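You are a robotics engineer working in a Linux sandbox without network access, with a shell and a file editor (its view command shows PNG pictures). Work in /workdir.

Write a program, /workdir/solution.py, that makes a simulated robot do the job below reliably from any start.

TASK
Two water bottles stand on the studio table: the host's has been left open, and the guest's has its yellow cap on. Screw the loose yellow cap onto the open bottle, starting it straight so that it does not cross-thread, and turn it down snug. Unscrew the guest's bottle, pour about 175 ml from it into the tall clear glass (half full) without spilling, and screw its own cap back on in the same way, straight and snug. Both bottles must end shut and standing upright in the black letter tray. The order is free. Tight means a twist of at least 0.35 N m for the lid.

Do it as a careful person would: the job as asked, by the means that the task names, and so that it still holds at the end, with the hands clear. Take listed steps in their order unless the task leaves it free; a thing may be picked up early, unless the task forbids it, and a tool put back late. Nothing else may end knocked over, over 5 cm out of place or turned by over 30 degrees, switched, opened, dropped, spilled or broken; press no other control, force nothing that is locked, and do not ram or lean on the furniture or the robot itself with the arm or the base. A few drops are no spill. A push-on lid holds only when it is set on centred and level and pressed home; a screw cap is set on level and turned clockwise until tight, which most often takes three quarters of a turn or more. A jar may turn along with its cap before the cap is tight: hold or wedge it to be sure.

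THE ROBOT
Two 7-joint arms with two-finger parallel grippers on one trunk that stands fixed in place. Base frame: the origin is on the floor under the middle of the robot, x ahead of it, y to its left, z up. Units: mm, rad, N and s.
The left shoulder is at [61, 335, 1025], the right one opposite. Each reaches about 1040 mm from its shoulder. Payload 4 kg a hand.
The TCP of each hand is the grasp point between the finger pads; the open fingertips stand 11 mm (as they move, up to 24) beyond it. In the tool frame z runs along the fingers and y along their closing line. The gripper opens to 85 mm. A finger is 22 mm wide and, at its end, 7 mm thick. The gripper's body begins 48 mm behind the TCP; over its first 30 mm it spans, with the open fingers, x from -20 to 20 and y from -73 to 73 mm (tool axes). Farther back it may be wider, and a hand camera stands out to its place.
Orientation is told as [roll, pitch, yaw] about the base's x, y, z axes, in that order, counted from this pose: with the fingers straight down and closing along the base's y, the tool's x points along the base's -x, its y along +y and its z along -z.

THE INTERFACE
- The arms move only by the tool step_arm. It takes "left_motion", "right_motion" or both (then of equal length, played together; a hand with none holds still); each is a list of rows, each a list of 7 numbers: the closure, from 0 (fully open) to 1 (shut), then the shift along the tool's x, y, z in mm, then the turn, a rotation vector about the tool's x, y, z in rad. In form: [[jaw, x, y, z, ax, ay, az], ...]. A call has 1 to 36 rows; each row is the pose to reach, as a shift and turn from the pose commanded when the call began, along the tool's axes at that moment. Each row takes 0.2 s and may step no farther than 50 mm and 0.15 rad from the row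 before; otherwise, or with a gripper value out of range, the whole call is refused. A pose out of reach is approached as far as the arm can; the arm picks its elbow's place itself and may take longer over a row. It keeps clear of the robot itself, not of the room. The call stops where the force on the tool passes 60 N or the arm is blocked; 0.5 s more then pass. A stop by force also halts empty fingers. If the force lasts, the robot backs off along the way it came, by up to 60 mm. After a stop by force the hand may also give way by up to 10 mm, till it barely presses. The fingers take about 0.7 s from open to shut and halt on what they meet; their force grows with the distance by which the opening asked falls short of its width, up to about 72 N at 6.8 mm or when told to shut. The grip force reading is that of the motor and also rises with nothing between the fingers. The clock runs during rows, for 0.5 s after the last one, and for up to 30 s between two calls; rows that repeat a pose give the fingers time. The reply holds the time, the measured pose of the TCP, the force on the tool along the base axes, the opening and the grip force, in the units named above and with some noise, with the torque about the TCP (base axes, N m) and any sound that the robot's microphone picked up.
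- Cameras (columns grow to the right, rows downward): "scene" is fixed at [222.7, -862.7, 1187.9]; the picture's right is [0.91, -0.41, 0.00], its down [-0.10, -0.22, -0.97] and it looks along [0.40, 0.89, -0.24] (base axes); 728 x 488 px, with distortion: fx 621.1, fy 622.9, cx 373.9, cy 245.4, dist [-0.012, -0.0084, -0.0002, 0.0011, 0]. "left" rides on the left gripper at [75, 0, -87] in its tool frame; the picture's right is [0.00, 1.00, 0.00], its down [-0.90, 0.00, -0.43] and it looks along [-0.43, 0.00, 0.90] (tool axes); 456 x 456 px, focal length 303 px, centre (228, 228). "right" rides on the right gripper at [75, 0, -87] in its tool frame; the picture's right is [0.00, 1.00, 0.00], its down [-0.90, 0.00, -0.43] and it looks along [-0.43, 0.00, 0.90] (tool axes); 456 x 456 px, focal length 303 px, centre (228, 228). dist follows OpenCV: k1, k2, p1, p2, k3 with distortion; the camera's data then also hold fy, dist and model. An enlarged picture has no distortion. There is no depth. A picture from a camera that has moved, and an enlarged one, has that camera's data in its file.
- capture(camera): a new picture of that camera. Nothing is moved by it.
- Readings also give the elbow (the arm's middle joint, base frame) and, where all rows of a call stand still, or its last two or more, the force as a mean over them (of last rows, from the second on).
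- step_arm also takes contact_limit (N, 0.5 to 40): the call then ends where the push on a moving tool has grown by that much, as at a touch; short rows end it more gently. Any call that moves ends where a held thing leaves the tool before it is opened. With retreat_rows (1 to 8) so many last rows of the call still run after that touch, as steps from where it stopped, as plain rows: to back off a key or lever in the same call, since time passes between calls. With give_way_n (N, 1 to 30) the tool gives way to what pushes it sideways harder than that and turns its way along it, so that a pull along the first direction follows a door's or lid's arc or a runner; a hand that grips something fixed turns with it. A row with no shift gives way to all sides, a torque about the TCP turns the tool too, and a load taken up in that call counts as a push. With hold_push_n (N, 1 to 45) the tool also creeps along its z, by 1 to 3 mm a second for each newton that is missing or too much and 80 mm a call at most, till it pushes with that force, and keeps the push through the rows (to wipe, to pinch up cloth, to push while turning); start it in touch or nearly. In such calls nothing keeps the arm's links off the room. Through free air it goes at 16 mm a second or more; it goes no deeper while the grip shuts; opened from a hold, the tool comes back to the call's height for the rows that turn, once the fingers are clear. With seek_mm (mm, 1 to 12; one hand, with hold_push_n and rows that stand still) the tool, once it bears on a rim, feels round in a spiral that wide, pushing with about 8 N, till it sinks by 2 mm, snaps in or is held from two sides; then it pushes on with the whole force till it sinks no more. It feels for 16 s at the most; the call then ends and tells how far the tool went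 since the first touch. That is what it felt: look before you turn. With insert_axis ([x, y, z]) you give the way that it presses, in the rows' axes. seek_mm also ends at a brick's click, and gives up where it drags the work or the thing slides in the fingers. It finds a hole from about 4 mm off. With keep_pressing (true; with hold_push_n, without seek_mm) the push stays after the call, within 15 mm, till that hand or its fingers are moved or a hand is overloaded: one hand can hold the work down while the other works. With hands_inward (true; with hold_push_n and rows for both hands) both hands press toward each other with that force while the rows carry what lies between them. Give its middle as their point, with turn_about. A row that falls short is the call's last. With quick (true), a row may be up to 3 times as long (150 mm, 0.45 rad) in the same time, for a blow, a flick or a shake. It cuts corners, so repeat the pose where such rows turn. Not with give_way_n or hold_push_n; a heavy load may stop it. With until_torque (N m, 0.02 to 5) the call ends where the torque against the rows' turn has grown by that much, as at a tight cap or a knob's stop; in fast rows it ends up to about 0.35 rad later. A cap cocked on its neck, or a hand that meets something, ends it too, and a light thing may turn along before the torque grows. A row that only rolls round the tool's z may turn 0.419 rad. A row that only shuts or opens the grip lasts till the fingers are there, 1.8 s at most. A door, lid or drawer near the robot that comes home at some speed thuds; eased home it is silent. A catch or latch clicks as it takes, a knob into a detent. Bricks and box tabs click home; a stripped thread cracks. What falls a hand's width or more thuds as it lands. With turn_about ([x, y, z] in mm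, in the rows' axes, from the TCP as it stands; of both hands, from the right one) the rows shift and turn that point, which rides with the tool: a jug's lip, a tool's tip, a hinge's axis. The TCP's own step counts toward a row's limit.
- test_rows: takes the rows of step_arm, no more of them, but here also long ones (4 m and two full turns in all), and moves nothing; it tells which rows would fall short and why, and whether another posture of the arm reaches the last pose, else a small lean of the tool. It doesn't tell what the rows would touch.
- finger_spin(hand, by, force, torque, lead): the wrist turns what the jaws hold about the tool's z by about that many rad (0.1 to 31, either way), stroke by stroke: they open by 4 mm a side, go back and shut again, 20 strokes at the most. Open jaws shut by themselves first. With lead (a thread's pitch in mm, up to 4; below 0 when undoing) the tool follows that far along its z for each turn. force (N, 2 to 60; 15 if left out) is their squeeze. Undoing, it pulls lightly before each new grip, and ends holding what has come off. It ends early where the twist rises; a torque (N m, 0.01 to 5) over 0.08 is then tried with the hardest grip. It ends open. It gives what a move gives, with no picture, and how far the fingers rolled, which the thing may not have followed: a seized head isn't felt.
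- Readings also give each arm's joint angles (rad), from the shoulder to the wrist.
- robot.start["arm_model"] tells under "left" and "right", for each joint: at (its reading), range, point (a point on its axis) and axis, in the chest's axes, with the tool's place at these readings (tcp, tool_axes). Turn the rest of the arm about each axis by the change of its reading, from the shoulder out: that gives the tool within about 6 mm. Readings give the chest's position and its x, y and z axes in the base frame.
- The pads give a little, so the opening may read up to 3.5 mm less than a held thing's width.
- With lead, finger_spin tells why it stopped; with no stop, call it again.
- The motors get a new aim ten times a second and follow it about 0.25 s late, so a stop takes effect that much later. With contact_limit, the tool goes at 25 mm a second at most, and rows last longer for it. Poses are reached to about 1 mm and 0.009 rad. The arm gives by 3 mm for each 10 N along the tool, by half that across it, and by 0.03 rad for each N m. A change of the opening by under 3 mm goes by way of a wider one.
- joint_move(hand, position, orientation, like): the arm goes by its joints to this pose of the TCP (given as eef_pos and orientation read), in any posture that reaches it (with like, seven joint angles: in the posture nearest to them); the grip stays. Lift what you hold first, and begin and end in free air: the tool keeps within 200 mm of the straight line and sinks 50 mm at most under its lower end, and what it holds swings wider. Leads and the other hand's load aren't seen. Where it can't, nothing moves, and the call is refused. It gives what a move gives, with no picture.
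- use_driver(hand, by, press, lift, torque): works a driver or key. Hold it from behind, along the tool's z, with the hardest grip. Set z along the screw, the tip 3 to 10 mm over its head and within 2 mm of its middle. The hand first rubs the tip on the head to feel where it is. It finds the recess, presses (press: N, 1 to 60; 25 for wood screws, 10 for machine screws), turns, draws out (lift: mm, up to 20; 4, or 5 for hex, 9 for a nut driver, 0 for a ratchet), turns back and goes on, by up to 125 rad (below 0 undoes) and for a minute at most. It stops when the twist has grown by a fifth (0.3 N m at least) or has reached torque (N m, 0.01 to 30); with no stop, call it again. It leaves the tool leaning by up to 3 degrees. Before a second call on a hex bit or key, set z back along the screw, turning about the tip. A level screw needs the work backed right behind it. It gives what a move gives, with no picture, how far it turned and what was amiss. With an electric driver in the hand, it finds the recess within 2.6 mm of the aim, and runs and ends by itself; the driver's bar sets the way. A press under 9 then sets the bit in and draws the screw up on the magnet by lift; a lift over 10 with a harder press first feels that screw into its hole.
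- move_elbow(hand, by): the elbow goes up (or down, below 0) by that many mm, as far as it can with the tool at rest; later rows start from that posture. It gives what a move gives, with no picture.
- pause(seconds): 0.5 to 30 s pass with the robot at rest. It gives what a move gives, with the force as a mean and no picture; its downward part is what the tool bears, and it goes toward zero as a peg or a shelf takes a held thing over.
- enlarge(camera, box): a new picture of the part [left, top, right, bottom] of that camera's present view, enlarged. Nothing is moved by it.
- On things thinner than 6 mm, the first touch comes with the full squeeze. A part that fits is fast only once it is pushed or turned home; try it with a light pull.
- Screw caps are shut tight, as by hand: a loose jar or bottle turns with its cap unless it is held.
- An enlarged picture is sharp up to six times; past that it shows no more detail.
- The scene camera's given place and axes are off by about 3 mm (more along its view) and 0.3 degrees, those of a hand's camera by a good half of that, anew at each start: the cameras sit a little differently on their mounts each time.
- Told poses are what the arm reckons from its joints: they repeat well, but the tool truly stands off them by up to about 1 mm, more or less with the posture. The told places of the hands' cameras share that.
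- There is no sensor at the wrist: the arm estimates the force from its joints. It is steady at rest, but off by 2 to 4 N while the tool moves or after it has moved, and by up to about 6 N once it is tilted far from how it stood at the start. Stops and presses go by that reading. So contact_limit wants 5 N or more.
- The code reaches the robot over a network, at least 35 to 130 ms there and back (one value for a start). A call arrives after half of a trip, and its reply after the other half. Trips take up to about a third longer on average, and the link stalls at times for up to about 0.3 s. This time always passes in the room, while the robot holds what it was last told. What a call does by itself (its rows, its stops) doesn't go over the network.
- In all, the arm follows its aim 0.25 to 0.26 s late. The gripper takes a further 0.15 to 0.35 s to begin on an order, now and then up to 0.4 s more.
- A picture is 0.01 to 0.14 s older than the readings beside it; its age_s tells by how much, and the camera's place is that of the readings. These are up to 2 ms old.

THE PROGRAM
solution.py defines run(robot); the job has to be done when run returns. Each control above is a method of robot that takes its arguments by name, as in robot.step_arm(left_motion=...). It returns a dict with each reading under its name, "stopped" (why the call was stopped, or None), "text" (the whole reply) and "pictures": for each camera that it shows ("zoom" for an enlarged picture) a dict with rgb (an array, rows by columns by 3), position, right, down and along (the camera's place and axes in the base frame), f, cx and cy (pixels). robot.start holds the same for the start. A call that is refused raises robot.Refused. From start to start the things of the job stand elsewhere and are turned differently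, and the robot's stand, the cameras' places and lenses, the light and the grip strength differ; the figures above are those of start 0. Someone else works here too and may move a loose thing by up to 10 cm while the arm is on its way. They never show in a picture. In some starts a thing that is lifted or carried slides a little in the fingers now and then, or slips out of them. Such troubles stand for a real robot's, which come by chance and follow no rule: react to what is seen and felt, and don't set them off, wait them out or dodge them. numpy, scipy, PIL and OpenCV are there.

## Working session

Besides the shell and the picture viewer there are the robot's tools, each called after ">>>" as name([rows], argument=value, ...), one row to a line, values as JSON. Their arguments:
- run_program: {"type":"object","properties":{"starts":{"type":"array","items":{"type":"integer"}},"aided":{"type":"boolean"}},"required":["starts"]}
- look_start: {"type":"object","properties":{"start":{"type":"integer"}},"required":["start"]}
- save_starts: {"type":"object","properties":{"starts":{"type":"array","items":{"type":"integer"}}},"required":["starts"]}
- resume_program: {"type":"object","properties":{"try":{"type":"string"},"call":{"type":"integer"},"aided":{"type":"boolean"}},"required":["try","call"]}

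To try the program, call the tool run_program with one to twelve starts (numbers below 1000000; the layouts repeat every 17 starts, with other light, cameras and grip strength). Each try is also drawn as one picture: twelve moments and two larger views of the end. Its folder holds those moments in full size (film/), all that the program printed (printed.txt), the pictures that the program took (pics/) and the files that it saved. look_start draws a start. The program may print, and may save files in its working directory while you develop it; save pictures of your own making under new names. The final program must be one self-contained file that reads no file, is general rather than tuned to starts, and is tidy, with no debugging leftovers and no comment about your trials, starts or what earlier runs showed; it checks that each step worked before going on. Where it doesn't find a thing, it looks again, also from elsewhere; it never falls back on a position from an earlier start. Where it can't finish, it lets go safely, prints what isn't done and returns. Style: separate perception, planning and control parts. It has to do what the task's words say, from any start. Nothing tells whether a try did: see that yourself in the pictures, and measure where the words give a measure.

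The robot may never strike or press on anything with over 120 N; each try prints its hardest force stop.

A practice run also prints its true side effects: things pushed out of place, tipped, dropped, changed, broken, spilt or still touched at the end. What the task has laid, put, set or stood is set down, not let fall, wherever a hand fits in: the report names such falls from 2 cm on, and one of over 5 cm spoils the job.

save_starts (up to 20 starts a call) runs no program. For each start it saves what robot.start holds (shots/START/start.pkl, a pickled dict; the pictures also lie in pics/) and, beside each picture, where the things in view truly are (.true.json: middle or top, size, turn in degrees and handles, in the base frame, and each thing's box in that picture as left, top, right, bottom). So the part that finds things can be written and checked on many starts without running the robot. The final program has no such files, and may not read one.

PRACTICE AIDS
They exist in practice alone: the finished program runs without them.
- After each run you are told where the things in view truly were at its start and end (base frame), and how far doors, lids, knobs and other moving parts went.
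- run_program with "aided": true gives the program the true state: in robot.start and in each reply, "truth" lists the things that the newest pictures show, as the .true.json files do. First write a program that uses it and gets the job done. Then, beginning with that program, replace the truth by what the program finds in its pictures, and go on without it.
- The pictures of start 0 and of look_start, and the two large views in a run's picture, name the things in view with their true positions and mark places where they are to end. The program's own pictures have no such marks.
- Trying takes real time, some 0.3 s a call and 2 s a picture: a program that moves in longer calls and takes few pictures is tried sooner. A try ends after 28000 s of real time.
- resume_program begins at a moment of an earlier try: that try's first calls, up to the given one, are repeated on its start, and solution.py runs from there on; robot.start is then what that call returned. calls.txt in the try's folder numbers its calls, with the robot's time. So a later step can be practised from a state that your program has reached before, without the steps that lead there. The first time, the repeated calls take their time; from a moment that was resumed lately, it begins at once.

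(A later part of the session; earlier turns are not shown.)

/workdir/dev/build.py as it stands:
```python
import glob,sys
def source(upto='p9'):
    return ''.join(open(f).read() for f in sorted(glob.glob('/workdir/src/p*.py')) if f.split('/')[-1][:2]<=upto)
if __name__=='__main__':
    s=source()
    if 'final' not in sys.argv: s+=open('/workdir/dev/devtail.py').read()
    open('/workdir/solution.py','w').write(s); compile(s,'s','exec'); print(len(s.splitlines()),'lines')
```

>>> run_program(starts=[4009,398,400,412,409,401,403,410], aided=true)

```text
start 4009: the program ran to its end; ended at 590 s after 334 calls; force stops 0; side effects: none; picture: runs/029_start4009/film.png
truly, at the start (base frame, mm): water bottle middle [597.0, -369.0, 856.0], turned -9.0 degrees; letter tray middle [498.0, -112.0, 782.0], turned 13.0 degrees; water bottle middle [506.0, 152.0, 856.0], turned -91.0 degrees; tall glass middle [459.0, 442.0, 825.0], turned 129.0 degrees; lid middle [506.0, 152.0, 960.0], turned -91.0 degrees
truly, at the end (base frame, mm): water bottle middle [572.0, -200.0, 860.0], turned -1.0 degrees; letter tray middle [499.0, -112.0, 782.0], turned 13.0 degrees; water bottle middle [471.0, -69.0, 860.0], turned -95.0 degrees; tall glass middle [459.0, 442.0, 825.0], turned 129.0 degrees; lid middle [572.0, -200.0, 964.0], turned -115.0 degrees; lid middle [471.0, -69.0, 964.0], turned -55.0 degrees
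truly, parts that move: dial turns from 0 (shut) to 355 (open) degrees: 0 at the start, 0 to 0 on the way, 0 at the end; host boom swivel turns from 0 (shut) to 40 (open) degrees: -0 at the start, -0 to -0 on the way, -0 at the end; host boom arm turns from 0 (shut) to 45 (open) degrees: -0 at the start, -0 to -0 on the way, -0 at the end; guest boom swivel turns from 0 (shut) to 40 (open) degrees: -0 at the start, -0 to -0 on the way, -0 at the end; guest fader slides from 0 (shut) to 60 (open) mm: 60 at the start, 60 to 60 on the way, 60 at the end; guest gain knob turns from 0 (shut) to 270 (open) degrees: 135 at the start, 135 to 135 on the way, 135 at the end; guest mute button slides from 0 (shut) to 2 (open) mm: -0 at the start, -0 to -0 on the way, -0 at the end
MODE 14 none
The host's bottle is shut: 273 degrees, 0.74 N m.
The guest's bottle has slid by 30.2 mm.
Trouble: the guest's bottle is sliding out of the left hand.
The guest's bottle has slid by 4.2 mm.
The glass holds about 175 ml, judged by its water line.
The guest's bottle has slid by 9.9 mm.
The guest's cap has slid by 2.0 mm.
The guest's bottle is shut: 254 degrees, 0.54 N m.
The job is done.

start 398: the program ran to its end; ended at 712 s after 379 calls; force stops 0; side effects: none; picture: runs/029_start398/film.png
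truly, at the start (base frame, mm): water bottle middle [639.0, -307.0, 856.0], turned -177.0 degrees; letter tray middle [540.0, 50.0, 782.0], turned -5.0 degrees; water bottle middle [660.0, 288.0, 856.0], turned 96.0 degrees; tall glass middle [507.0, 399.0, 825.0], turned -76.0 degrees; lid middle [660.0, 288.0, 960.0], turned 96.0 degrees; guest boom swivel middle [754.0, 171.0, 847.0], turned to -0.0 degrees (shut 0.0, open 40.0)
truly, at the end (base frame, mm): water bottle middle [579.0, -53.0, 860.0], turned 171.0 degrees; letter tray middle [540.0, 50.0, 782.0], turned -5.0 degrees; water bottle middle [494.0, 77.0, 860.0], turned 95.0 degrees; tall glass middle [507.0, 399.0, 825.0], turned -76.0 degrees
truly, parts that move: guest boom swivel turns from 0 (shut) to 40 (open) degrees: -0 at the start, -0 to -0 on the way, -0 at the end; dial turns from 0 (shut) to 355 (open) degrees: 0 at the start, 0 to 0 on the way, 0 at the end; host boom swivel turns from 0 (shut) to 40 (open) degrees: -0 at the start, -0 to -0 on the way, -0 at the end; host boom arm turns from 0 (shut) to 45 (open) degrees: -0 at the start, -0 to -0 on the way, -0 at the end; guest gain knob turns from 0 (shut) to 270 (open) degrees: 135 at the start, 135 to 135 on the way, 135 at the end; guest boom arm turns from 0 (shut) to 45 (open) degrees: -0 at the start, -0 to -0 on the way, -0 at the end
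MODE 7 hover2
The host's bottle is shut: 270 degrees, 0.59 N m.
The glass holds about 178 ml, judged by its water line.
INJECT before check_load
Trouble: the guest's cap slipped out of the right hand.
Trouble: the right hand did not get hold of the guest's cap.
The guest's bottle is shut: 263 degrees, 0.54 N m.
The job is done.

start 400: the program ran to its end; ended at 767 s after 404 calls; force stops 0; side effects: none; picture: runs/029_start400/film.png
truly, at the start (base frame, mm): water bottle middle [601.0, -321.0, 856.0], turned -114.0 degrees; letter tray middle [570.0, 0.0, 782.0], turned 0.0 degrees; water bottle middle [573.0, 272.0, 856.0], turned 62.0 degrees; tall glass middle [563.0, 483.0, 825.0], turned 24.0 degrees; lid middle [573.0, 272.0, 960.0], turned 62.0 degrees
truly, at the end (base frame, mm): water bottle middle [598.0, -100.0, 860.0], turned -100.0 degrees; letter tray middle [570.0, 0.0, 782.0], turned 0.0 degrees; water bottle middle [523.0, 52.0, 860.0], turned 64.0 degrees; tall glass middle [563.0, 483.0, 825.0], turned 24.0 degrees
truly, parts that move: dial turns from 0 (shut) to 355 (open) degrees: 0 at the start, 0 to 0 on the way, 0 at the end; host boom swivel turns from 0 (shut) to 40 (open) degrees: -0 at the start, -0 to -0 on the way, -0 at the end; guest fader slides from 0 (shut) to 60 (open) mm: 60 at the start, 60 to 60 on the way, 60 at the end; guest mute button slides from 0 (shut) to 2 (open) mm: -0 at the start, -0 to -0 on the way, -0 at the end; host fader slides from 0 (shut) to 60 (open) mm: 60 at the start, 60 to 60 on the way, 60 at the end; guest gain knob turns from 0 (shut) to 270 (open) degrees: 135 at the start, 135 to 135 on the way, 135 at the end; guest boom swivel turns from 0 (shut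) to 40 (open) degrees: -0 at the start, -0 to -0 on the way, -0 at the end; host boom arm turns from 0 (shut) to 45 (open) degrees: -0 at the start, -0 to -0 on the way, -0 at the end
MODE 9 hover2
Trouble: the host's cap slipped out of the right hand.
The host's bottle is shut: 273 degrees, 0.62 N m.
The glass holds about 189 ml, judged by its water line.
INJECT before check_load
Trouble: the guest's cap slipped out of the right hand.
The guest's bottle is shut: 263 degrees, 0.66 N m.
The job is done.

start 412: the program ran to its end; ended at 615 s after 347 calls; force stops 0; side effects: none; picture: runs/029_start412/film.png
truly, at the start (base frame, mm): water bottle middle [603.0, -262.0, 856.0], turned 63.0 degrees; letter tray middle [570.0, 0.0, 782.0], turned 0.0 degrees; water bottle middle [536.0, 241.0, 856.0], turned 132.0 degrees; tall glass middle [678.0, 453.0, 825.0], turned 158.0 degrees; lid middle [536.0, 241.0, 960.0], turned 132.0 degrees; lid middle [500.0, -270.0, 756.0], turned -90.0 degrees; host boom swivel middle [764.0, -187.0, 847.0], turned to -0.0 degrees (shut 0.0, open 40.0)
truly, at the end (base frame, mm): water bottle middle [594.0, -100.0, 860.0], turned 80.0 degrees; letter tray middle [570.0, 0.0, 782.0], turned 0.0 degrees; water bottle middle [519.0, 47.0, 860.0], turned 127.0 degrees; tall glass middle [678.0, 453.0, 825.0], turned 158.0 degrees
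truly, parts that move: host boom swivel turns from 0 (shut) to 40 (open) degrees: -0 at the start, -0 to -0 on the way, -0 at the end; dial turns from 0 (shut) to 355 (open) degrees: 0 at the start, 0 to 0 on the way, 0 at the end; guest boom swivel turns from 0 (shut) to 40 (open) degrees: -0 at the start, -0 to -0 on the way, -0 at the end; guest fader slides from 0 (shut) to 60 (open) mm: 60 at the start, 60 to 60 on the way, 60 at the end; guest mute button slides from 0 (shut) to 2 (open) mm: -0 at the start, -0 to -0 on the way, -0 at the end; host boom arm turns from 0 (shut) to 45 (open) degrees: -0 at the start, -0 to -0 on the way, -0 at the end; guest gain knob turns from 0 (shut) to 270 (open) degrees: 135 at the start, 135 to 135 on the way, 135 at the end
MODE 4 offhigh
The host's cap has slid by 2.8 mm.
The host's bottle is shut: 274 degrees, 0.73 N m.
INJECT after withdraw
Trouble: the guest's cap slipped out of the right hand.
The glass holds about 178 ml, judged by its water line.
The guest's bottle is shut: 260 degrees, 0.52 N m.
The job is done.

start 409: the program ran to its end; ended at 618 s after 339 calls; force stops 0; side effects: none; picture: runs/029_start409/film.png
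truly, at the start (base frame, mm): water bottle middle [633.0, -353.0, 856.0], turned 131.0 degrees; letter tray middle [570.0, -50.0, 782.0], turned 0.0 degrees; water bottle middle [510.0, 241.0, 856.0], turned 0.0 degrees; tall glass middle [585.0, 425.0, 825.0], turned 38.0 degrees; lid middle [510.0, 241.0, 960.0], turned 0.0 degrees
truly, at the end (base frame, mm): water bottle middle [617.0, -150.0, 860.0], turned 155.0 degrees; letter tray middle [570.0, -50.0, 782.0], turned 0.0 degrees; water bottle middle [544.0, -1.0, 860.0], turned 4.0 degrees; tall glass middle [585.0, 425.0, 825.0], turned 38.0 degrees
truly, parts that move: dial turns from 0 (shut) to 355 (open) degrees: 0 at the start, 0 to 0 on the way, 0 at the end; host boom swivel turns from 0 (shut) to 40 (open) degrees: -0 at the start, -0 to -0 on the way, -0 at the end; host boom arm turns from 0 (shut) to 45 (open) degrees: -0 at the start, -0 to -0 on the way, -0 at the end; guest gain knob turns from 0 (shut) to 270 (open) degrees: 135 at the start, 135 to 135 on the way, 135 at the end; host gain knob turns from 0 (shut) to 270 (open) degrees: 135 at the start, 135 to 135 on the way, 135 at the end; guest boom swivel turns from 0 (shut) to 40 (open) degrees: -0 at the start, -0 to -0 on the way, -0 at the end
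MODE 1 hover
INJECT before check_load
Trouble: the host's cap slipped out of the right hand.
The host's bottle is shut: 276 degrees, 0.59 N m.
The glass holds about 170 ml, judged by its water line.
The guest's cap has slid by 0.7 mm.
The guest's bottle is shut: 269 degrees, 0.57 N m.
The job is done.

start 401: the program ran to its end; ended at 1899 s after 838 calls; force stops 0; side effects: none; picture: runs/029_start401/film.png
truly, at the start (base frame, mm): water bottle middle [549.0, -305.0, 856.0], turned -131.0 degrees; letter tray middle [520.0, -50.0, 782.0], turned 0.0 degrees; water bottle middle [516.0, 206.0, 856.0], turned -6.0 degrees; tall glass middle [572.0, 373.0, 825.0], turned -115.0 degrees; lid middle [516.0, 206.0, 960.0], turned -6.0 degrees; guest boom swivel middle [704.0, 121.0, 847.0], turned to -0.0 degrees (shut 0.0, open 40.0)
truly, at the end (base frame, mm): water bottle middle [465.0, -155.0, 860.0], turned -116.0 degrees; letter tray middle [518.0, -51.0, 782.0], turned 0.0 degrees; water bottle middle [508.0, 15.0, 860.0], turned -12.0 degrees; tall glass middle [572.0, 373.0, 825.0], turned -115.0 degrees; lid middle [465.0, -155.0, 964.0], turned 120.0 degrees
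truly, parts that move: guest boom swivel turns from 0 (shut) to 40 (open) degrees: -0 at the start, -0 to -0 on the way, -0 at the end; dial turns from 0 (shut) to 355 (open) degrees: 0 at the start, 0 to 0 on the way, 0 at the end; host boom swivel turns from 0 (shut) to 40 (open) degrees: -0 at the start, -0 to -0 on the way, -0 at the end; guest fader slides from 0 (shut) to 60 (open) mm: 60 at the start, 60 to 60 on the way, 60 at the end; guest mute button slides from 0 (shut) to 2 (open) mm: -0 at the start, -0 to -0 on the way, -0 at the end; guest gain knob turns from 0 (shut) to 270 (open) degrees: 135 at the start, 135 to 135 on the way, 135 at the end; host boom arm turns from 0 (shut) to 45 (open) degrees: -0 at the start, -0 to -0 on the way, -0 at the end
MODE 10 watch
The host's bottle has slid by 3.6 mm.
The host's bottle is shut: 272 degrees, 0.60 N m.
INJECT after tilt
Trouble: the guest's cap slipped out of the right hand.
Trouble: no way to reach the cap.
Trouble: no way to reach the cap.
Trouble: no way to reach the cap.
Trouble: no way to reach the cap.
Trouble: no way to reach the cap.
Trouble: no way to reach the cap.
Trouble: no way to reach the cap.
Trouble: no way to reach the cap.
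Trouble: no way to reach the cap.
Trouble: no way to reach the cap.
Trouble: no way to reach the cap.
Trouble: no way to reach the cap.
Trouble: no way to reach the cap.
Trouble: no way to reach the cap.
Trouble: no way to reach the cap.
Trouble: no way to reach the cap.
Trouble: no way to reach the cap.
Trouble: no way to reach the cap.
Trouble: no way to reach the cap.
Not done: the glass is not poured; the guest's bottle has not been shut snug.

start 403: the program ran to its end; ended at 546 s after 320 calls; force stops 0; side effects: none; picture: runs/029_start403/film.png
truly, at the start (base frame, mm): water bottle middle [605.0, -293.0, 856.0], turned -30.0 degrees; letter tray middle [520.0, 0.0, 782.0], turned 0.0 degrees; water bottle middle [487.0, 261.0, 856.0], turned -134.0 degrees; tall glass middle [517.0, 515.0, 825.0], turned -51.0 degrees; lid middle [487.0, 261.0, 960.0], turned -134.0 degrees; guest boom swivel middle [704.0, 171.0, 847.0], turned to -0.0 degrees (shut 0.0, open 40.0); lid middle [450.0, -270.0, 756.0], turned -90.0 degrees
truly, at the end (base frame, mm): water bottle middle [575.0, -99.0, 860.0], turned -45.0 degrees; letter tray middle [521.0, 0.0, 782.0], turned 0.0 degrees; water bottle middle [508.0, 49.0, 860.0], turned -132.0 degrees; tall glass middle [517.0, 515.0, 825.0], turned -51.0 degrees
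truly, parts that move: guest boom swivel turns from 0 (shut) to 40 (open) degrees: -0 at the start, -0 to -0 on the way, -0 at the end; dial turns from 0 (shut) to 355 (open) degrees: 0 at the start, 0 to 0 on the way, 0 at the end; host boom swivel turns from 0 (shut) to 40 (open) degrees: -0 at the start, -0 to -0 on the way, -0 at the end; host boom arm turns from 0 (shut) to 45 (open) degrees: -0 at the start, -0 to -0 on the way, -0 at the end; guest fader slides from 0 (shut) to 60 (open) mm: 60 at the start, 60 to 60 on the way, 60 at the end; guest mute button slides from 0 (shut) to 2 (open) mm: -0 at the start, -0 to -0 on the way, -0 at the end; guest gain knob turns from 0 (shut) to 270 (open) degrees: 135 at the start, 135 to 135 on the way, 135 at the end; guest boom arm turns from 0 (shut) to 45 (open) degrees: -0 at the start, -0 to -0 on the way, -0 at the end
MODE 12 moved
INJECT after survey
The tray has been moved.
The host's bottle is 94 mm from where it was.
The host's cap is 90 mm from where it was.
The host's bottle is shut: 273 degrees, 0.62 N m.
The guest's bottle is 92 mm from where it was.
The glass holds about 183 ml, judged by its water line.
The guest's bottle is shut: 258 degrees, 0.57 N m.
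The job is done.

start 410: the program ran to its end; ended at 2127 s after 1323 calls; force stops 0; side effects: water tipped; spilled 256 ml or g; something was spilt; picture: runs/029_start410/film.png
truly, at the start (base frame, mm): water bottle middle [580.0, -311.0, 856.0], turned 90.0 degrees; letter tray middle [520.0, 0.0, 782.0], turned 0.0 degrees; water bottle middle [630.0, 230.0, 856.0], turned -129.0 degrees; tall glass middle [626.0, 401.0, 825.0], turned 6.0 degrees; lid middle [630.0, 230.0, 960.0], turned -129.0 degrees; guest boom swivel middle [704.0, 171.0, 847.0], turned to -0.0 degrees (shut 0.0, open 40.0); music fader middle [480.0, -735.0, 788.0], slid to 0.0 (shut 0.0, open 60.0); guest fader middle [540.0, -635.0, 788.0], slid to 60.0 (shut 0.0, open 60.0)
truly, at the end (base frame, mm): water bottle middle [488.0, -226.0, 781.0], turned 40.0 degrees; letter tray middle [520.0, 0.0, 782.0], turned 0.0 degrees; water bottle middle [497.0, 51.0, 860.0], turned -127.0 degrees; tall glass middle [626.0, 401.0, 825.0], turned 6.0 degrees
truly, parts that move: guest boom swivel turns from 0 (shut) to 40 (open) degrees: -0 at the start, -0 to -0 on the way, -0 at the end; music fader slides from 0 (shut) to 60 (open) mm: 0 at the start, 0 to 0 on the way, 0 at the end; guest fader slides from 0 (shut) to 60 (open) mm: 60 at the start, 60 to 60 on the way, 60 at the end; dial turns from 0 (shut) to 355 (open) degrees: 0 at the start, 0 to 0 on the way, 0 at the end; host boom swivel turns from 0 (shut) to 40 (open) degrees: -0 at the start, -0 to -0 on the way, -0 at the end; guest gain knob turns from 0 (shut) to 270 (open) degrees: 135 at the start, 135 to 135 on the way, 135 at the end; host boom arm turns from 0 (shut) to 45 (open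) degrees: -0 at the start, -0 to -0 on the way, -0 at the end; host gain knob turns from 0 (shut) to 270 (open) degrees: 135 at the start, 135 to 135 on the way, 135 at the end
MODE 2 bottle
INJECT after lift
Trouble: the host's bottle slipped out of the left hand.
Trouble: the host's bottle is nowhere to be seen.
Trouble: the host's bottle is nowhere to be seen.
Trouble: the host's bottle is nowhere to be seen.
Trouble: the host's bottle is nowhere to be seen.
Trouble: the host's bottle is nowhere to be seen.
Trouble: the host's bottle is nowhere to be seen.
Trouble: the host's bottle is nowhere to be seen.
Trouble: the host's bottle is nowhere to be seen.
Trouble: the host's bottle is nowhere to be seen.
The glass holds about 179 ml, judged by its water line.
The guest's cap has slid by 0.7 mm.
The guest's bottle is shut: 256 degrees, 0.53 N m.
Trouble: the host's bottle is nowhere to be seen.
Trouble: the host's bottle is nowhere to be seen.
Trouble: the host's bottle is nowhere to be seen.
Trouble: the host's bottle is nowhere to be seen.
Trouble: the host's bottle is nowhere to be seen.
Trouble: the host's bottle is nowhere to be seen.
Trouble: the host's bottle is nowhere to be seen.
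Trouble: the host's bottle is nowhere to be seen.
Trouble: the host's bottle is nowhere to be seen.
Trouble: the host's bottle is nowhere to be seen.
Not done: the host's bottle has not been shut snug; the host's bottle is not in the tray; the bottles could not be checked.
```

```bash
cd /workdir/dev; python3 build.py final; cd ..; wc -l solution.py; awk 'length>100' solution.py | wc -l; grep -n -i -E "truth|open\(|pickle|imwrite|\.save|debug|start [0-9]|runs/|TODO" solution.py; md5sum solution.py; python3 -m pyflakes solution.py 2>&1 | head; ls old | tail -5; ls runs | tail -12
```

```text
1926 lines
1926 solution.py
0
aa01add1bcc820b46f5dc3309c2aed9d  solution.py
python3.13: No module named pyflakes
src_018
src_020
src_022
src_026
src_027
028_start399
028_start400
028_start4009
028_start404
029_start398
029_start400
029_start4009
029_start401
029_start403
029_start409
029_start410
029_start412
```

```bash
cd /workdir; sed -n 1,520p solution.py
```

```text
"""Cap the host's bottle, pour the guest half a glass and leave both bottles shut in the tray.

The left hand holds, carries and pours; the right hand works the caps and watches the glass.
Lengths are in mm and angles in rad, in the robot's base frame unless a name says otherwise.
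"""
from dataclasses import dataclass
from functools import cached_property
from itertools import product

import cv2
import numpy as np
from scipy.ndimage import gaussian_filter, gaussian_filter1d, maximum_filter
from scipy.optimize import least_squares
from scipy.spatial.transform import Rotation

deg = np.radians
UP = np.array([0.0, 0.0, 1.0])

# Sizes of the things; heights count from a thing's foot.
TABLE = 750.0
TRAY_FLOOR = TABLE + 4.0
TRAY_HALF = np.array([127.5, 172.5])
TRAY_WALL = 65.0
BOTTLE_RADIUS = 32.0
MOUTH_HEIGHT = 213.0
MOUTH_RADIUS = 11.0
CAP_SEAT = 203.0
CAP_RADIUS = 15.65
CAP_HEIGHT = 13.0
GLASS_RADIUS = 31.5
GLASS_BORE = 29.3
GLASS_HEIGHT = 150.0
GLASS_FLOOR = 13.0

# Outlines of the yellow parts, as (radius, height) circles.
CAP = ((CAP_RADIUS, 0.0), (CAP_RADIUS, 10.5), (14.3, CAP_HEIGHT))
OPEN_NECK = ((15.8, 197.3), (15.8, 201.5))
SHUT_NECK = OPEN_NECK + tuple((r, CAP_SEAT + z) for r, z in CAP)
THREAD = ((14.6, 200.0), (14.6, MOUTH_HEIGHT + 0.5))


class Trouble(Exception):
    """A step did not work and could not be put right."""


def heading(yaw):
    return np.array([np.cos(yaw), np.sin(yaw), 0.0])


def turn(axis, angle):
    return Rotation.from_rotvec(np.asarray(axis, float) * angle).as_matrix()


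def at_height(point, z):
    return np.array([point[0], point[1], z], float)


def gap(a, b):
    """Horizontal distance between two points."""
    return float(np.hypot(a[0] - b[0], a[1] - b[1]))


def circle(count):
    angles = np.linspace(0, 2 * np.pi, count, endpoint=False)
    return np.column_stack([np.cos(angles), np.sin(angles), np.zeros(count)])


# ---------------------------------------------------------------- perception

class View:
    """One picture of a hand camera, with its geometry; `axes` are given for what the hand holds."""

    def __init__(self, picture, eye=None, axes=None):
        self.in_hand = axes is not None
        self.rgb = np.asarray(picture["rgb"], np.float32)
        self.eye = np.asarray(picture["position"], float) if eye is None else eye
        told = np.array([picture[k] for k in ("right", "down", "along")], float)
        self.axes = told if axes is None else axes
        self.f = float(picture["f"])
        self.centre = np.array([picture["cx"], picture["cy"]], float) - 0.5
        self.size = np.array(self.rgb.shape[1::-1])

    def project(self, points):
        local = (points - self.eye) @ self.axes.T
        return self.centre + self.f * local[..., :2] / np.maximum(local[..., 2:], 1e-3)

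    def scale(self, point):
        """Pixels to the mm at a point."""
        return self.f / max((point - self.eye) @ self.axes[2], 1e-3)

    def on_level(self, pixel, z):
        """Where a pixel's ray meets the level z, or None."""
        ray = np.append((pixel - self.centre) / self.f, 1.0) @ self.axes
        reach = (z - self.eye[2]) / ray[2]
        return self.eye + reach * ray if reach > 0 else None

    def shows(self, pixels, margin=1):
        return np.all((pixels >= margin) & (pixels <= self.size - 1 - margin), axis=-1)

    @staticmethod
    def sample(image, pixels):
        grid = pixels.reshape(-1, pixels.shape[-2], 2).astype(np.float32)
        values = cv2.remap(image, grid, None, cv2.INTER_LINEAR, borderMode=cv2.BORDER_REPLICATE)
        return values.reshape(pixels.shape[:-1] + image.shape[2:])

    @cached_property
    def balanced(self):
        """The picture with its colour cast taken out."""
        pixels = self.rgb[::3, ::3].reshape(-1, 3)
        top, low = pixels.max(1), pixels.min(1)
        plain = pixels[(top < 235) & (low > 25) & (low > 0.6 * top)]
        if len(plain) < 100:
            return self.rgb
        return self.rgb / np.median(plain / plain.mean(1, keepdims=True), axis=0)

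    @cached_property
    def yellow(self):
        red, green, blue = cv2.split(cv2.GaussianBlur(self.balanced, (0, 0), 0.7))
        return np.minimum(red, green) - blue

    @cached_property
    def yellow_mask(self):
        red, green, _ = cv2.split(self.balanced)
        return ((self.yellow > 14 + 0.07 * np.maximum(red, green))
                & (red > 0.78 * green) & (green > 0.62 * red))

    @cached_property
    def tone(self):
        """Log brightness: its contrasts do not depend on the exposure."""
        return np.log(self.rgb.mean(2) + 20)


def shape_points(shape, foot, axes=np.eye(3)):
    rim = circle(96)
    return foot + np.vstack([r * rim + z * UP for r, z in shape]) @ axes.T


def shape_middle(shape):
    return (shape[0][1] + shape[-1][1]) / 2


def hull_of(pixels):
    return cv2.convexHull(pixels.astype(np.float32))


def shared_area(hull, other):
    return cv2.intersectConvexConvex(hull, other)[0]


def outline(pixels, count=120):
    """Points round the hull of some pixels, denser in its bends, and their outward normals."""
    hull = hull_of(pixels)[:, 0].astype(float)
    sides = np.roll(hull, -1, 0) - hull
    lengths = np.linalg.norm(sides, axis=1)
    tangents = sides / lengths[:, None]
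    weights = lengths * np.where(lengths > 0.03 * lengths.sum(), 2, 1)
    ends = np.cumsum(weights)
    along = (np.arange(count) + 0.5) / count * ends[-1]
    index = np.searchsorted(ends, along)
    points = hull[index] + sides[index] * (1 + (along - ends[index]) / weights[index])[:, None]
    normals = tangents[index, ::-1] * [1, -1]
    return points, normals * np.sign(np.sum(normals * (points - hull.mean(0)), 1))[:, None]


def visible_outline(view, shape, foot, axes):
    """A shape's outline without what lies behind a clear neck or in the shade of the pads."""
    points, normals = outline(view.project(shape_points(shape, foot, axes)))
    free = slice(None)
    if shape is OPEN_NECK:
        neck = hull_of(view.project(shape_points(THREAD, foot, axes)))
        free = [cv2.pointPolygonTest(neck, tuple(point), False) < 0 for point in points]
    elif view.in_hand:
        free = np.abs(normals[:, 0]) < 0.85
    return points[free], normals[free]


def rough_shifts(view, shape, foot, axes, reach):
    """For each of some zooms, the shift that lays a shape's outline best on the yellow."""
    centre = foot + shape_middle(shape) * axes[:, 2]
    scale = view.scale(centre)
    points, normals = visible_outline(view, shape, foot, axes)
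    down, across = np.gradient(cv2.GaussianBlur(view.yellow, (0, 0), max(1.0, 0.45 * scale)))
    slopes = np.dstack([across, down])
    steps = np.arange(-reach, reach + 0.1, 0.7) * scale
    shifts = np.stack(np.meshgrid(steps, steps), -1).reshape(-1, 1, 2)
    middle = view.project(centre)
    for zoom in (0.9, 0.95, 1.0, 1.05, 1.1):
        pixels = middle + zoom * (points - middle) + shifts
        fall = -np.sum(view.sample(slopes, pixels) * normals, -1) * view.shows(pixels)
        shift = shifts[np.tanh(fall * scale / 60).mean(1).argmax(), 0]
        moved = view.eye + (centre + shift @ view.axes[:2] / scale - view.eye) / zoom
        yield np.linalg.solve(axes, moved - centre)


def yellow_edges(view, points, normals, reach):
    """Where the yellow ends along each normal: the pixels, and which of them are clear edges."""
    steps = np.arange(-reach - 3, reach + 3.25, 0.5)
    lines = points[:, None] + steps[:, None] * normals[:, None]
    fall = -gaussian_filter1d(view.sample(view.yellow, lines), 2.0, axis=1, order=1) * 2
    best = fall[:, 6:-6].argmax(1) + 6
    before, peak, after = (fall[np.arange(len(best)), best + k] for k in (-1, 0, 1))
    bend = np.minimum(before - 2 * peak + after, -1e-6)
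    offset = steps[best] + 0.5 * np.clip(0.5 * (before - after) / bend, -1, 1)
    edges = points + offset[:, None] * normals
    return edges, (peak > 4) & (peak >= np.maximum(before, after)) & view.shows(edges, 2)


def refine_fit(view, shape, foot, axes, shift, leeway):
    """Fit a shifted shape to the edges next to it; returns a merit, the foot and its support."""
    def placed(state):
        return foot + axes @ state[:3]

    def misfit(state):
        pixels = view.project(shape_points(shape, placed(state), axes))
        return ((pixels @ normals.T).max(0) - np.sum(edges * normals, 1)) / scale + state[3]

    def residuals(step):
        errors = misfit(state + step)
        softened = errors / np.hypot(1, errors / reach * 2) / max(0.15, 0.8 / scale)
        return np.append(softened, (state + step) / loose)

    scale = view.scale(foot + shape_middle(shape) * axes[:, 2])
    state = np.append(shift, 0.0)   # the shift, and how much the edges make the shape look smaller
    loose = np.append(leeway, 0.04 + 0.2 / scale)
    for reach in (1.6, 1.0, 0.7):
        points, normals = visible_outline(view, shape, placed(state), axes)
        edges, clear = yellow_edges(view, points, normals, max(2.0, reach * scale))
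        if clear.sum() < 20:
            return 0.0, foot, 0.0
        edges, normals = edges[clear], normals[clear]
        state = state + least_squares(residuals, np.zeros(4), x_scale=[2, 2, 2, 0.1], max_nfev=15).x
    errors = np.abs(misfit(state)) / max(0.4, 1.5 / scale)
    share = (abs(state[3]) < 0.5) / max(view.shows(points, 2).sum(), 35)
    merit = share * np.exp(-2 * errors ** 2).sum() - 0.004 * np.sum((state / loose) ** 2)
    return merit, placed(state), share * np.sum(errors < 1)


def yellow_fits(view, shape, foot, axes, leeway):
    return [refine_fit(view, shape, foot, axes, shift, leeway)
            for shift in rough_shifts(view, shape, foot, axes, 14)]


def best_of(fits):
    return max(fits, key=lambda fit: fit[0])[1:]


def fit_yellow(view, shape, foot, axes=np.eye(3), leeway=(50, 50, 2)):
    """Fit a shape's outline to the yellow near `foot`; `leeway` is the doubt along its axes.

    Returns the fitted foot and its support: the share of the outline that lies on edges.
    """
    return best_of(yellow_fits(view, shape, foot, axes, leeway))


def fit_held(view, shape, foot, axes):
    """The foot of a held thing that may have slid from `foot`, or None if it is not seen."""
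    def in_grip(fit):
        shift = fit[1] - foot
        return fit if abs(shift[1]) < 10 and np.linalg.norm(shift) < 50 else (0.0, foot, 0.0)

    leeway = (50, 50, 12)
    fits = [in_grip(refine_fit(view, shape, foot, axes, np.zeros(3), leeway))]
    _, near, near_support = fits[0]
    for drop in (0, 8, -6, 20, 40):
        fits += map(in_grip, yellow_fits(view, shape, foot - drop * axes[:, 2], axes, leeway))
        seen, support = best_of(fits)
        if support > 0.8 and np.linalg.norm(seen - foot) < 2:
            break
    if shape is OPEN_NECK and near_support > max(support - 0.1, 0.62):
        return near     # a glint on the ring can pass for a slide, so a tie counts as none
    return seen if support > 0.62 else None


def looks_hollow(view, top):
    """Whether a flat cap with its upper face at `top` shows a bright rim with shade inside."""
    away = np.arctan2(*(top - view.eye)[1::-1])
    arc = np.array([heading(away + angle) for angle in np.linspace(-1.3, 1.3, 40)])
    rim, inside = (np.median(view.sample(view.tone, view.project(top + r * arc)))
                   for r in (14.0, 11.8))
    return rim - inside > 0.14


def fit_fallen_cap(view, place, least_support):
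    """The spot under a cap that lies in any way near `place`, and its axis; or None."""
    foot, support = fit_yellow(view, CAP, place)
    top = foot + CAP_HEIGHT * UP
    fits = [(support, foot, -UP if looks_hollow(view, top) else UP)]
    for yaw in deg(np.arange(0, 180, 10)) if support < 0.8 else ():
        axes = np.column_stack([UP, heading(yaw - np.pi / 2), heading(yaw)])
        offset = axes @ [CAP_RADIUS, 0, -CAP_HEIGHT / 2]
        foot, support = fit_yellow(view, CAP, place + offset, axes, (2, 50, 50))
        fits.append((support, foot - offset, heading(yaw)))
    support, foot, axis = max(fits, key=lambda fit: fit[0])
    return (foot, axis) if support > least_support and abs(foot[2] - place[2]) < 10 else None


def yellow_candidates(view, shape, bottles):
    """Feet of the yellow patches that look like the shape and are no neck of `bottles`."""
    mask = cv2.morphologyEx(view.yellow_mask.astype(np.uint8), cv2.MORPH_CLOSE, np.ones((3, 3)))
    necks = [hull_of(view.project(shape_points(SHUT_NECK, foot))) for foot in bottles]
    found = []
    for contour in cv2.findContours(mask, cv2.RETR_EXTERNAL, cv2.CHAIN_APPROX_NONE)[0]:
        patch, hull = contour[:, 0].astype(float), hull_of(contour)
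        middle = view.on_level((patch.min(0) + patch.max(0)) / 2, TABLE + shape_middle(shape))
        if len(patch) < 14 or middle is None or any(shared_area(neck, hull) > 0 for neck in necks):
            continue
        foot = at_height(middle, TABLE)
        model = hull_of(view.project(shape_points(shape, foot)))
        shared = shared_area(model, hull)
        overlap = shared / max(cv2.contourArea(model) + cv2.contourArea(hull) - shared, 1.0)
        if overlap > 0.35:
            found.append((overlap, foot))
    return [foot for _, foot in sorted(found, key=lambda item: -item[0])]


def yellow_on_top(view, foot):
    """Whether a bottle's mouth is covered by yellow."""
    top = view.project(foot + MOUTH_HEIGHT * UP + np.vstack([r * circle(12) for r in (2, 5, 8)]))
    return view.sample(view.yellow_mask.astype(np.float32), top).mean() > 0.8


class Ground:
    """A grid over a part of the table, on which pictures are laid out at chosen heights."""

    def __init__(self, low, high, pitch):
        self.pitch = pitch
        ticks = (np.arange(a, b, pitch) for a, b in zip(low, high))
        self.points = np.stack(np.meshgrid(*ticks), -1)

    def lines(self, view, z):
        """The direction of the edges at the level z (doubled angle, complex), and what is seen."""
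        pixels = view.project(np.dstack([self.points, np.full(self.points.shape[:2], z)]))
        seen = view.shows(pixels, 2)
        grain = max(0.6, 0.6 / (view.scale(at_height(self.points.mean((0, 1)), z)) * self.pitch))
        flat = cv2.GaussianBlur(view.sample(view.tone, pixels), (0, 0), min(grain, 1.0))
        down, across = np.gradient(flat)
        slope = (across + 1j * down) ** 2
        power = cv2.GaussianBlur(np.abs(slope), (0, 0), 1.2)
        floor = 2 * np.median(power[seen]) if seen.any() else 1.0
        parts = [cv2.GaussianBlur(part, (0, 0), 1.2) * seen / (power + floor + 1e-9)
                 for part in (slope.real, slope.imag)]
        return parts[0] + 1j * parts[1], seen

    def match(self, lines, seen, points, normals):
        """For each place: how well edges run along a figure set there, and how much of it shows."""
        cells = np.round(points[:, :2] / self.pitch).astype(int)
        half = np.abs(cells).max()
        kernels = np.zeros((3, 2 * half + 1, 2 * half + 1), np.float32)
        doubled = (normals[:, 0] + 1j * normals[:, 1]) ** 2
        for kernel, weights in zip(kernels, (doubled.real, doubled.imag, np.ones(len(cells)))):
            np.add.at(kernel, (cells[:, 1] + half, cells[:, 0] + half), weights / len(cells))
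        real, imag, share = (cv2.filter2D(image.astype(np.float32), -1, kernel, borderType=0)
                             for image, kernel in zip((lines.real, lines.imag, seen), kernels))
        return real + imag, share

    def peaks(self, score, count, apart):
        tops = np.argwhere(score == maximum_filter(score, int(apart / self.pitch) * 2 + 1))
        tops = sorted(map(tuple, tops), key=lambda cell: -score[cell])[:count]
        return [(float(score[cell]), at_height(self.points[cell], TABLE)) for cell in tops]


def glass_candidates(views, low, high, pitch):
    """Scores and places at which a glass's rim and floor are both drawn, best first."""
    ground = Ground(np.subtract(low, 40), np.add(high, 40), pitch)
    ring = circle(240)
    scores = []
    for radius, height in ((GLASS_RADIUS - 0.8, GLASS_HEIGHT), (GLASS_BORE - 1.0, GLASS_FLOOR)):
        layers = (ground.lines(view, TABLE + height) for view in views)
        total, share = np.sum([ground.match(*layer, radius * ring, ring) for layer in layers], 0)
        scores.append(np.maximum(total, 0) / np.maximum(share, min(len(views), 2)))
    rim, floor = scores
    return ground.peaks(np.sqrt(rim * maximum_filter(floor, 5)), 30, 25)


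def locate_glass(view, near, reach):
    """How well an enlarged view shows the glass within `reach` of `near`, and its foot there."""
    return glass_candidates([view], near[:2] - reach, near[:2] + reach, 0.8)[0]


def level_lines(patch):
    """How clearly a level edge runs through each point of a patch whose rows are heights."""
    slopes = (gaussian_filter(patch, (1.5, 2.5, 0), order) for order in ((1, 0, 0), (0, 1, 0)))
    rise, run = (gaussian_filter((slope ** 2).sum(2), (1.5, 1)) for slope in slopes)
    return np.maximum(rise - 4 * run, 0) / (rise + 4 * run + 3 * np.median(rise) + 1e-6)


def water_level(before, view, glass, expected):
    """The height near `expected` at which a new line runs round the glass's bore, or None."""
    heights = np.arange(GLASS_FLOOR - 5, GLASS_HEIGHT - 30, 0.5)
    away, score = np.arctan2(*(glass - view.eye)[1::-1]), 1.0
    for side in (away, away + np.pi):
        arc = np.array([heading(side + angle) for angle in np.linspace(-1.1, 1.1, 130)])
        pixels = view.project(glass + GLASS_BORE * arc + heights[:, None, None] * UP)
        new, old = (level_lines(np.log(seen.sample(seen.rgb, pixels) + 20))
                    for seen in (view, before))
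        score = score * np.sqrt(gaussian_filter1d(np.maximum(new - old, 0).mean(1), 1.5))
    best = np.argmax(score / (1 + ((heights - expected) / 10) ** 2))
    level = float(heights[best])
    return level if score[best] > 0.1 and abs(level - expected) < 22 else None


@dataclass
class Tray:
    """The letter tray; its open end lies toward its own -y."""
    centre: np.ndarray
    yaw: float

    def place(self, x, y, z=TRAY_FLOOR):
        return at_height(self.centre + turn(UP, self.yaw) @ [x, y, 0.0], z)

    def local(self, points):
        return ((points - self.centre) @ turn(UP, self.yaw))[..., :2]

    def contains(self, point, margin=0.0):
        return bool(np.all(np.abs(self.local(point)) < TRAY_HALF - margin))

    def walls(self):
        """Points along all that stands at full height, the stubs at the open end included."""
        stubs = [[side * (TRAY_HALF[0] - inset), -TRAY_HALF[1], 0.0]
                 for side in (-1, 1) for inset in (12, 24, 36)]
        points = np.vstack([tray_figure(0.0, False)[0][::4], stubs])
        return self.centre + points @ turn(UP, self.yaw).T

    def border(self):
        """Points along all that a fingertip can meet: the walls and the open end's low lip."""
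        return self.centre + tray_figure(self.yaw, True)[0][::2]


def tray_figure(yaw, closed):
    """Points and normals of the tray's three walls and, if `closed`, of its front edge."""
    sides = [(1, 0), (-1, 0), (0, 1)] + [(0, -1)] * closed
    points, normals = [], []
    for side in np.array(sides):
        along = side[::-1] * TRAY_HALF
        for step in np.linspace(-1, 1, int(np.abs(along).sum())):
            points.append([*(side * (TRAY_HALF - 1.5) + step * along), 0.0])
            normals.append([*side, 0.0])
    frame = turn(UP, yaw).T
    return np.array(points) @ frame, np.array(normals) @ frame


def locate_tray(views, low, high, yaws):
    """The tray pose whose wall tops and floor are drawn best, or None if none is drawn well."""
    ground = Ground(low, high, 2.5)
    layers = []
    for height, closed in ((TABLE + TRAY_WALL, False), (TRAY_FLOOR, True)):
        lines, seen = np.sum([ground.lines(view, height) for view in views], axis=0)
        layers.append((lines / np.maximum(seen.real, 1), seen.real > 0, closed))
    best = (0.42, None)
    for yaw in yaws:
        score = sum(ground.match(lines, seen, *tray_figure(yaw, closed))[0]
                    for lines, seen, closed in layers) / 2
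        cell = np.unravel_index(score.argmax(), score.shape)
        if score[cell] > best[0]:
            best = (float(score[cell]), Tray(at_height(ground.points[cell], TABLE), yaw))
    return best[1]


CAMERA_PLACE = np.array([75.0, 0.0, -87.0])
CAMERA_DIP = deg(25.5)
CAMERA_AXES = np.array([[0, 1, 0], [-1, 0, 0], [0, 0, 1]]) @ turn([0, 1, 0], CAMERA_DIP)


class Eye:
    """The camera of one hand; `place` is where it sits in the tool's axes."""

    def __init__(self, robot, hand):
        self.robot, self.hand = robot, hand
        self.place = CAMERA_PLACE.copy()
        self.model = self.wide()

    @property
    def position(self):
        return self.hand.position + self.hand.frame @ self.place

    def wide(self):
        return View(self.robot.capture(camera=self.hand.side)["pictures"][self.hand.side])

    def enlarged(self, point, span):
        """An enlarged picture, `span` mm wide, round a point in the tool's axes, if in sight."""
        local = CAMERA_AXES @ (point - self.place)
        size, f = self.model.size, self.model.f
        pixel = self.model.centre + f * local[:2] / max(local[2], 1e-3)
        if local[2] < 20 or not self.model.shows(pixel, 0):
            return None
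        half = int(np.clip(span / 2 * f / local[2], size.min() / 12, size.min() / 2))
        corner = np.clip(pixel.astype(int) - half, 0, size - 2 * half)
        box = [int(v) for v in (*corner, *(corner + 2 * half))]
        return self.robot.enlarge(camera=self.hand.side, box=box)["pictures"]["zoom"]

    def close(self, point, span):
        """An enlarged view round a point, or None; it is placed by the hand's own readings."""
        hand = self.hand
        hand.settle()
        picture = self.enlarged(hand.frame.T @ (point - hand.position), span)
        return picture and View(picture, self.position)

    def close_in_hand(self, point, span):
        """The same for a point in the tool's axes, as a view in those axes."""
        picture = self.enlarged(point, span)
        return picture and View(picture, self.place, CAMERA_AXES)

    def measure(self, shape, foot, check_top=False):
        """The exact foot of an upright yellow part that stands at about `foot`, or None.

        With `check_top`, a bottle must also be capped just when the shape is.
        """
        view = self.close(foot + shape_middle(shape) * UP, 64)
        if view is None:
            return None
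        seen, support = fit_yellow(view, shape, foot)
        if support < 0.6 or abs(seen[2] - foot[2]) > (20 if shape is OPEN_NECK else 10):
            return None
        if check_top and shape is not CAP and yellow_on_top(view, seen) != (shape is SHUT_NECK):
            return None
        return seen

    def sees_cap_on(self, foot):
        """Whether the mouth of the bottle that stands at `foot` is seen to be covered."""
        view = self.close(foot + MOUTH_HEIGHT * UP, 64)
```

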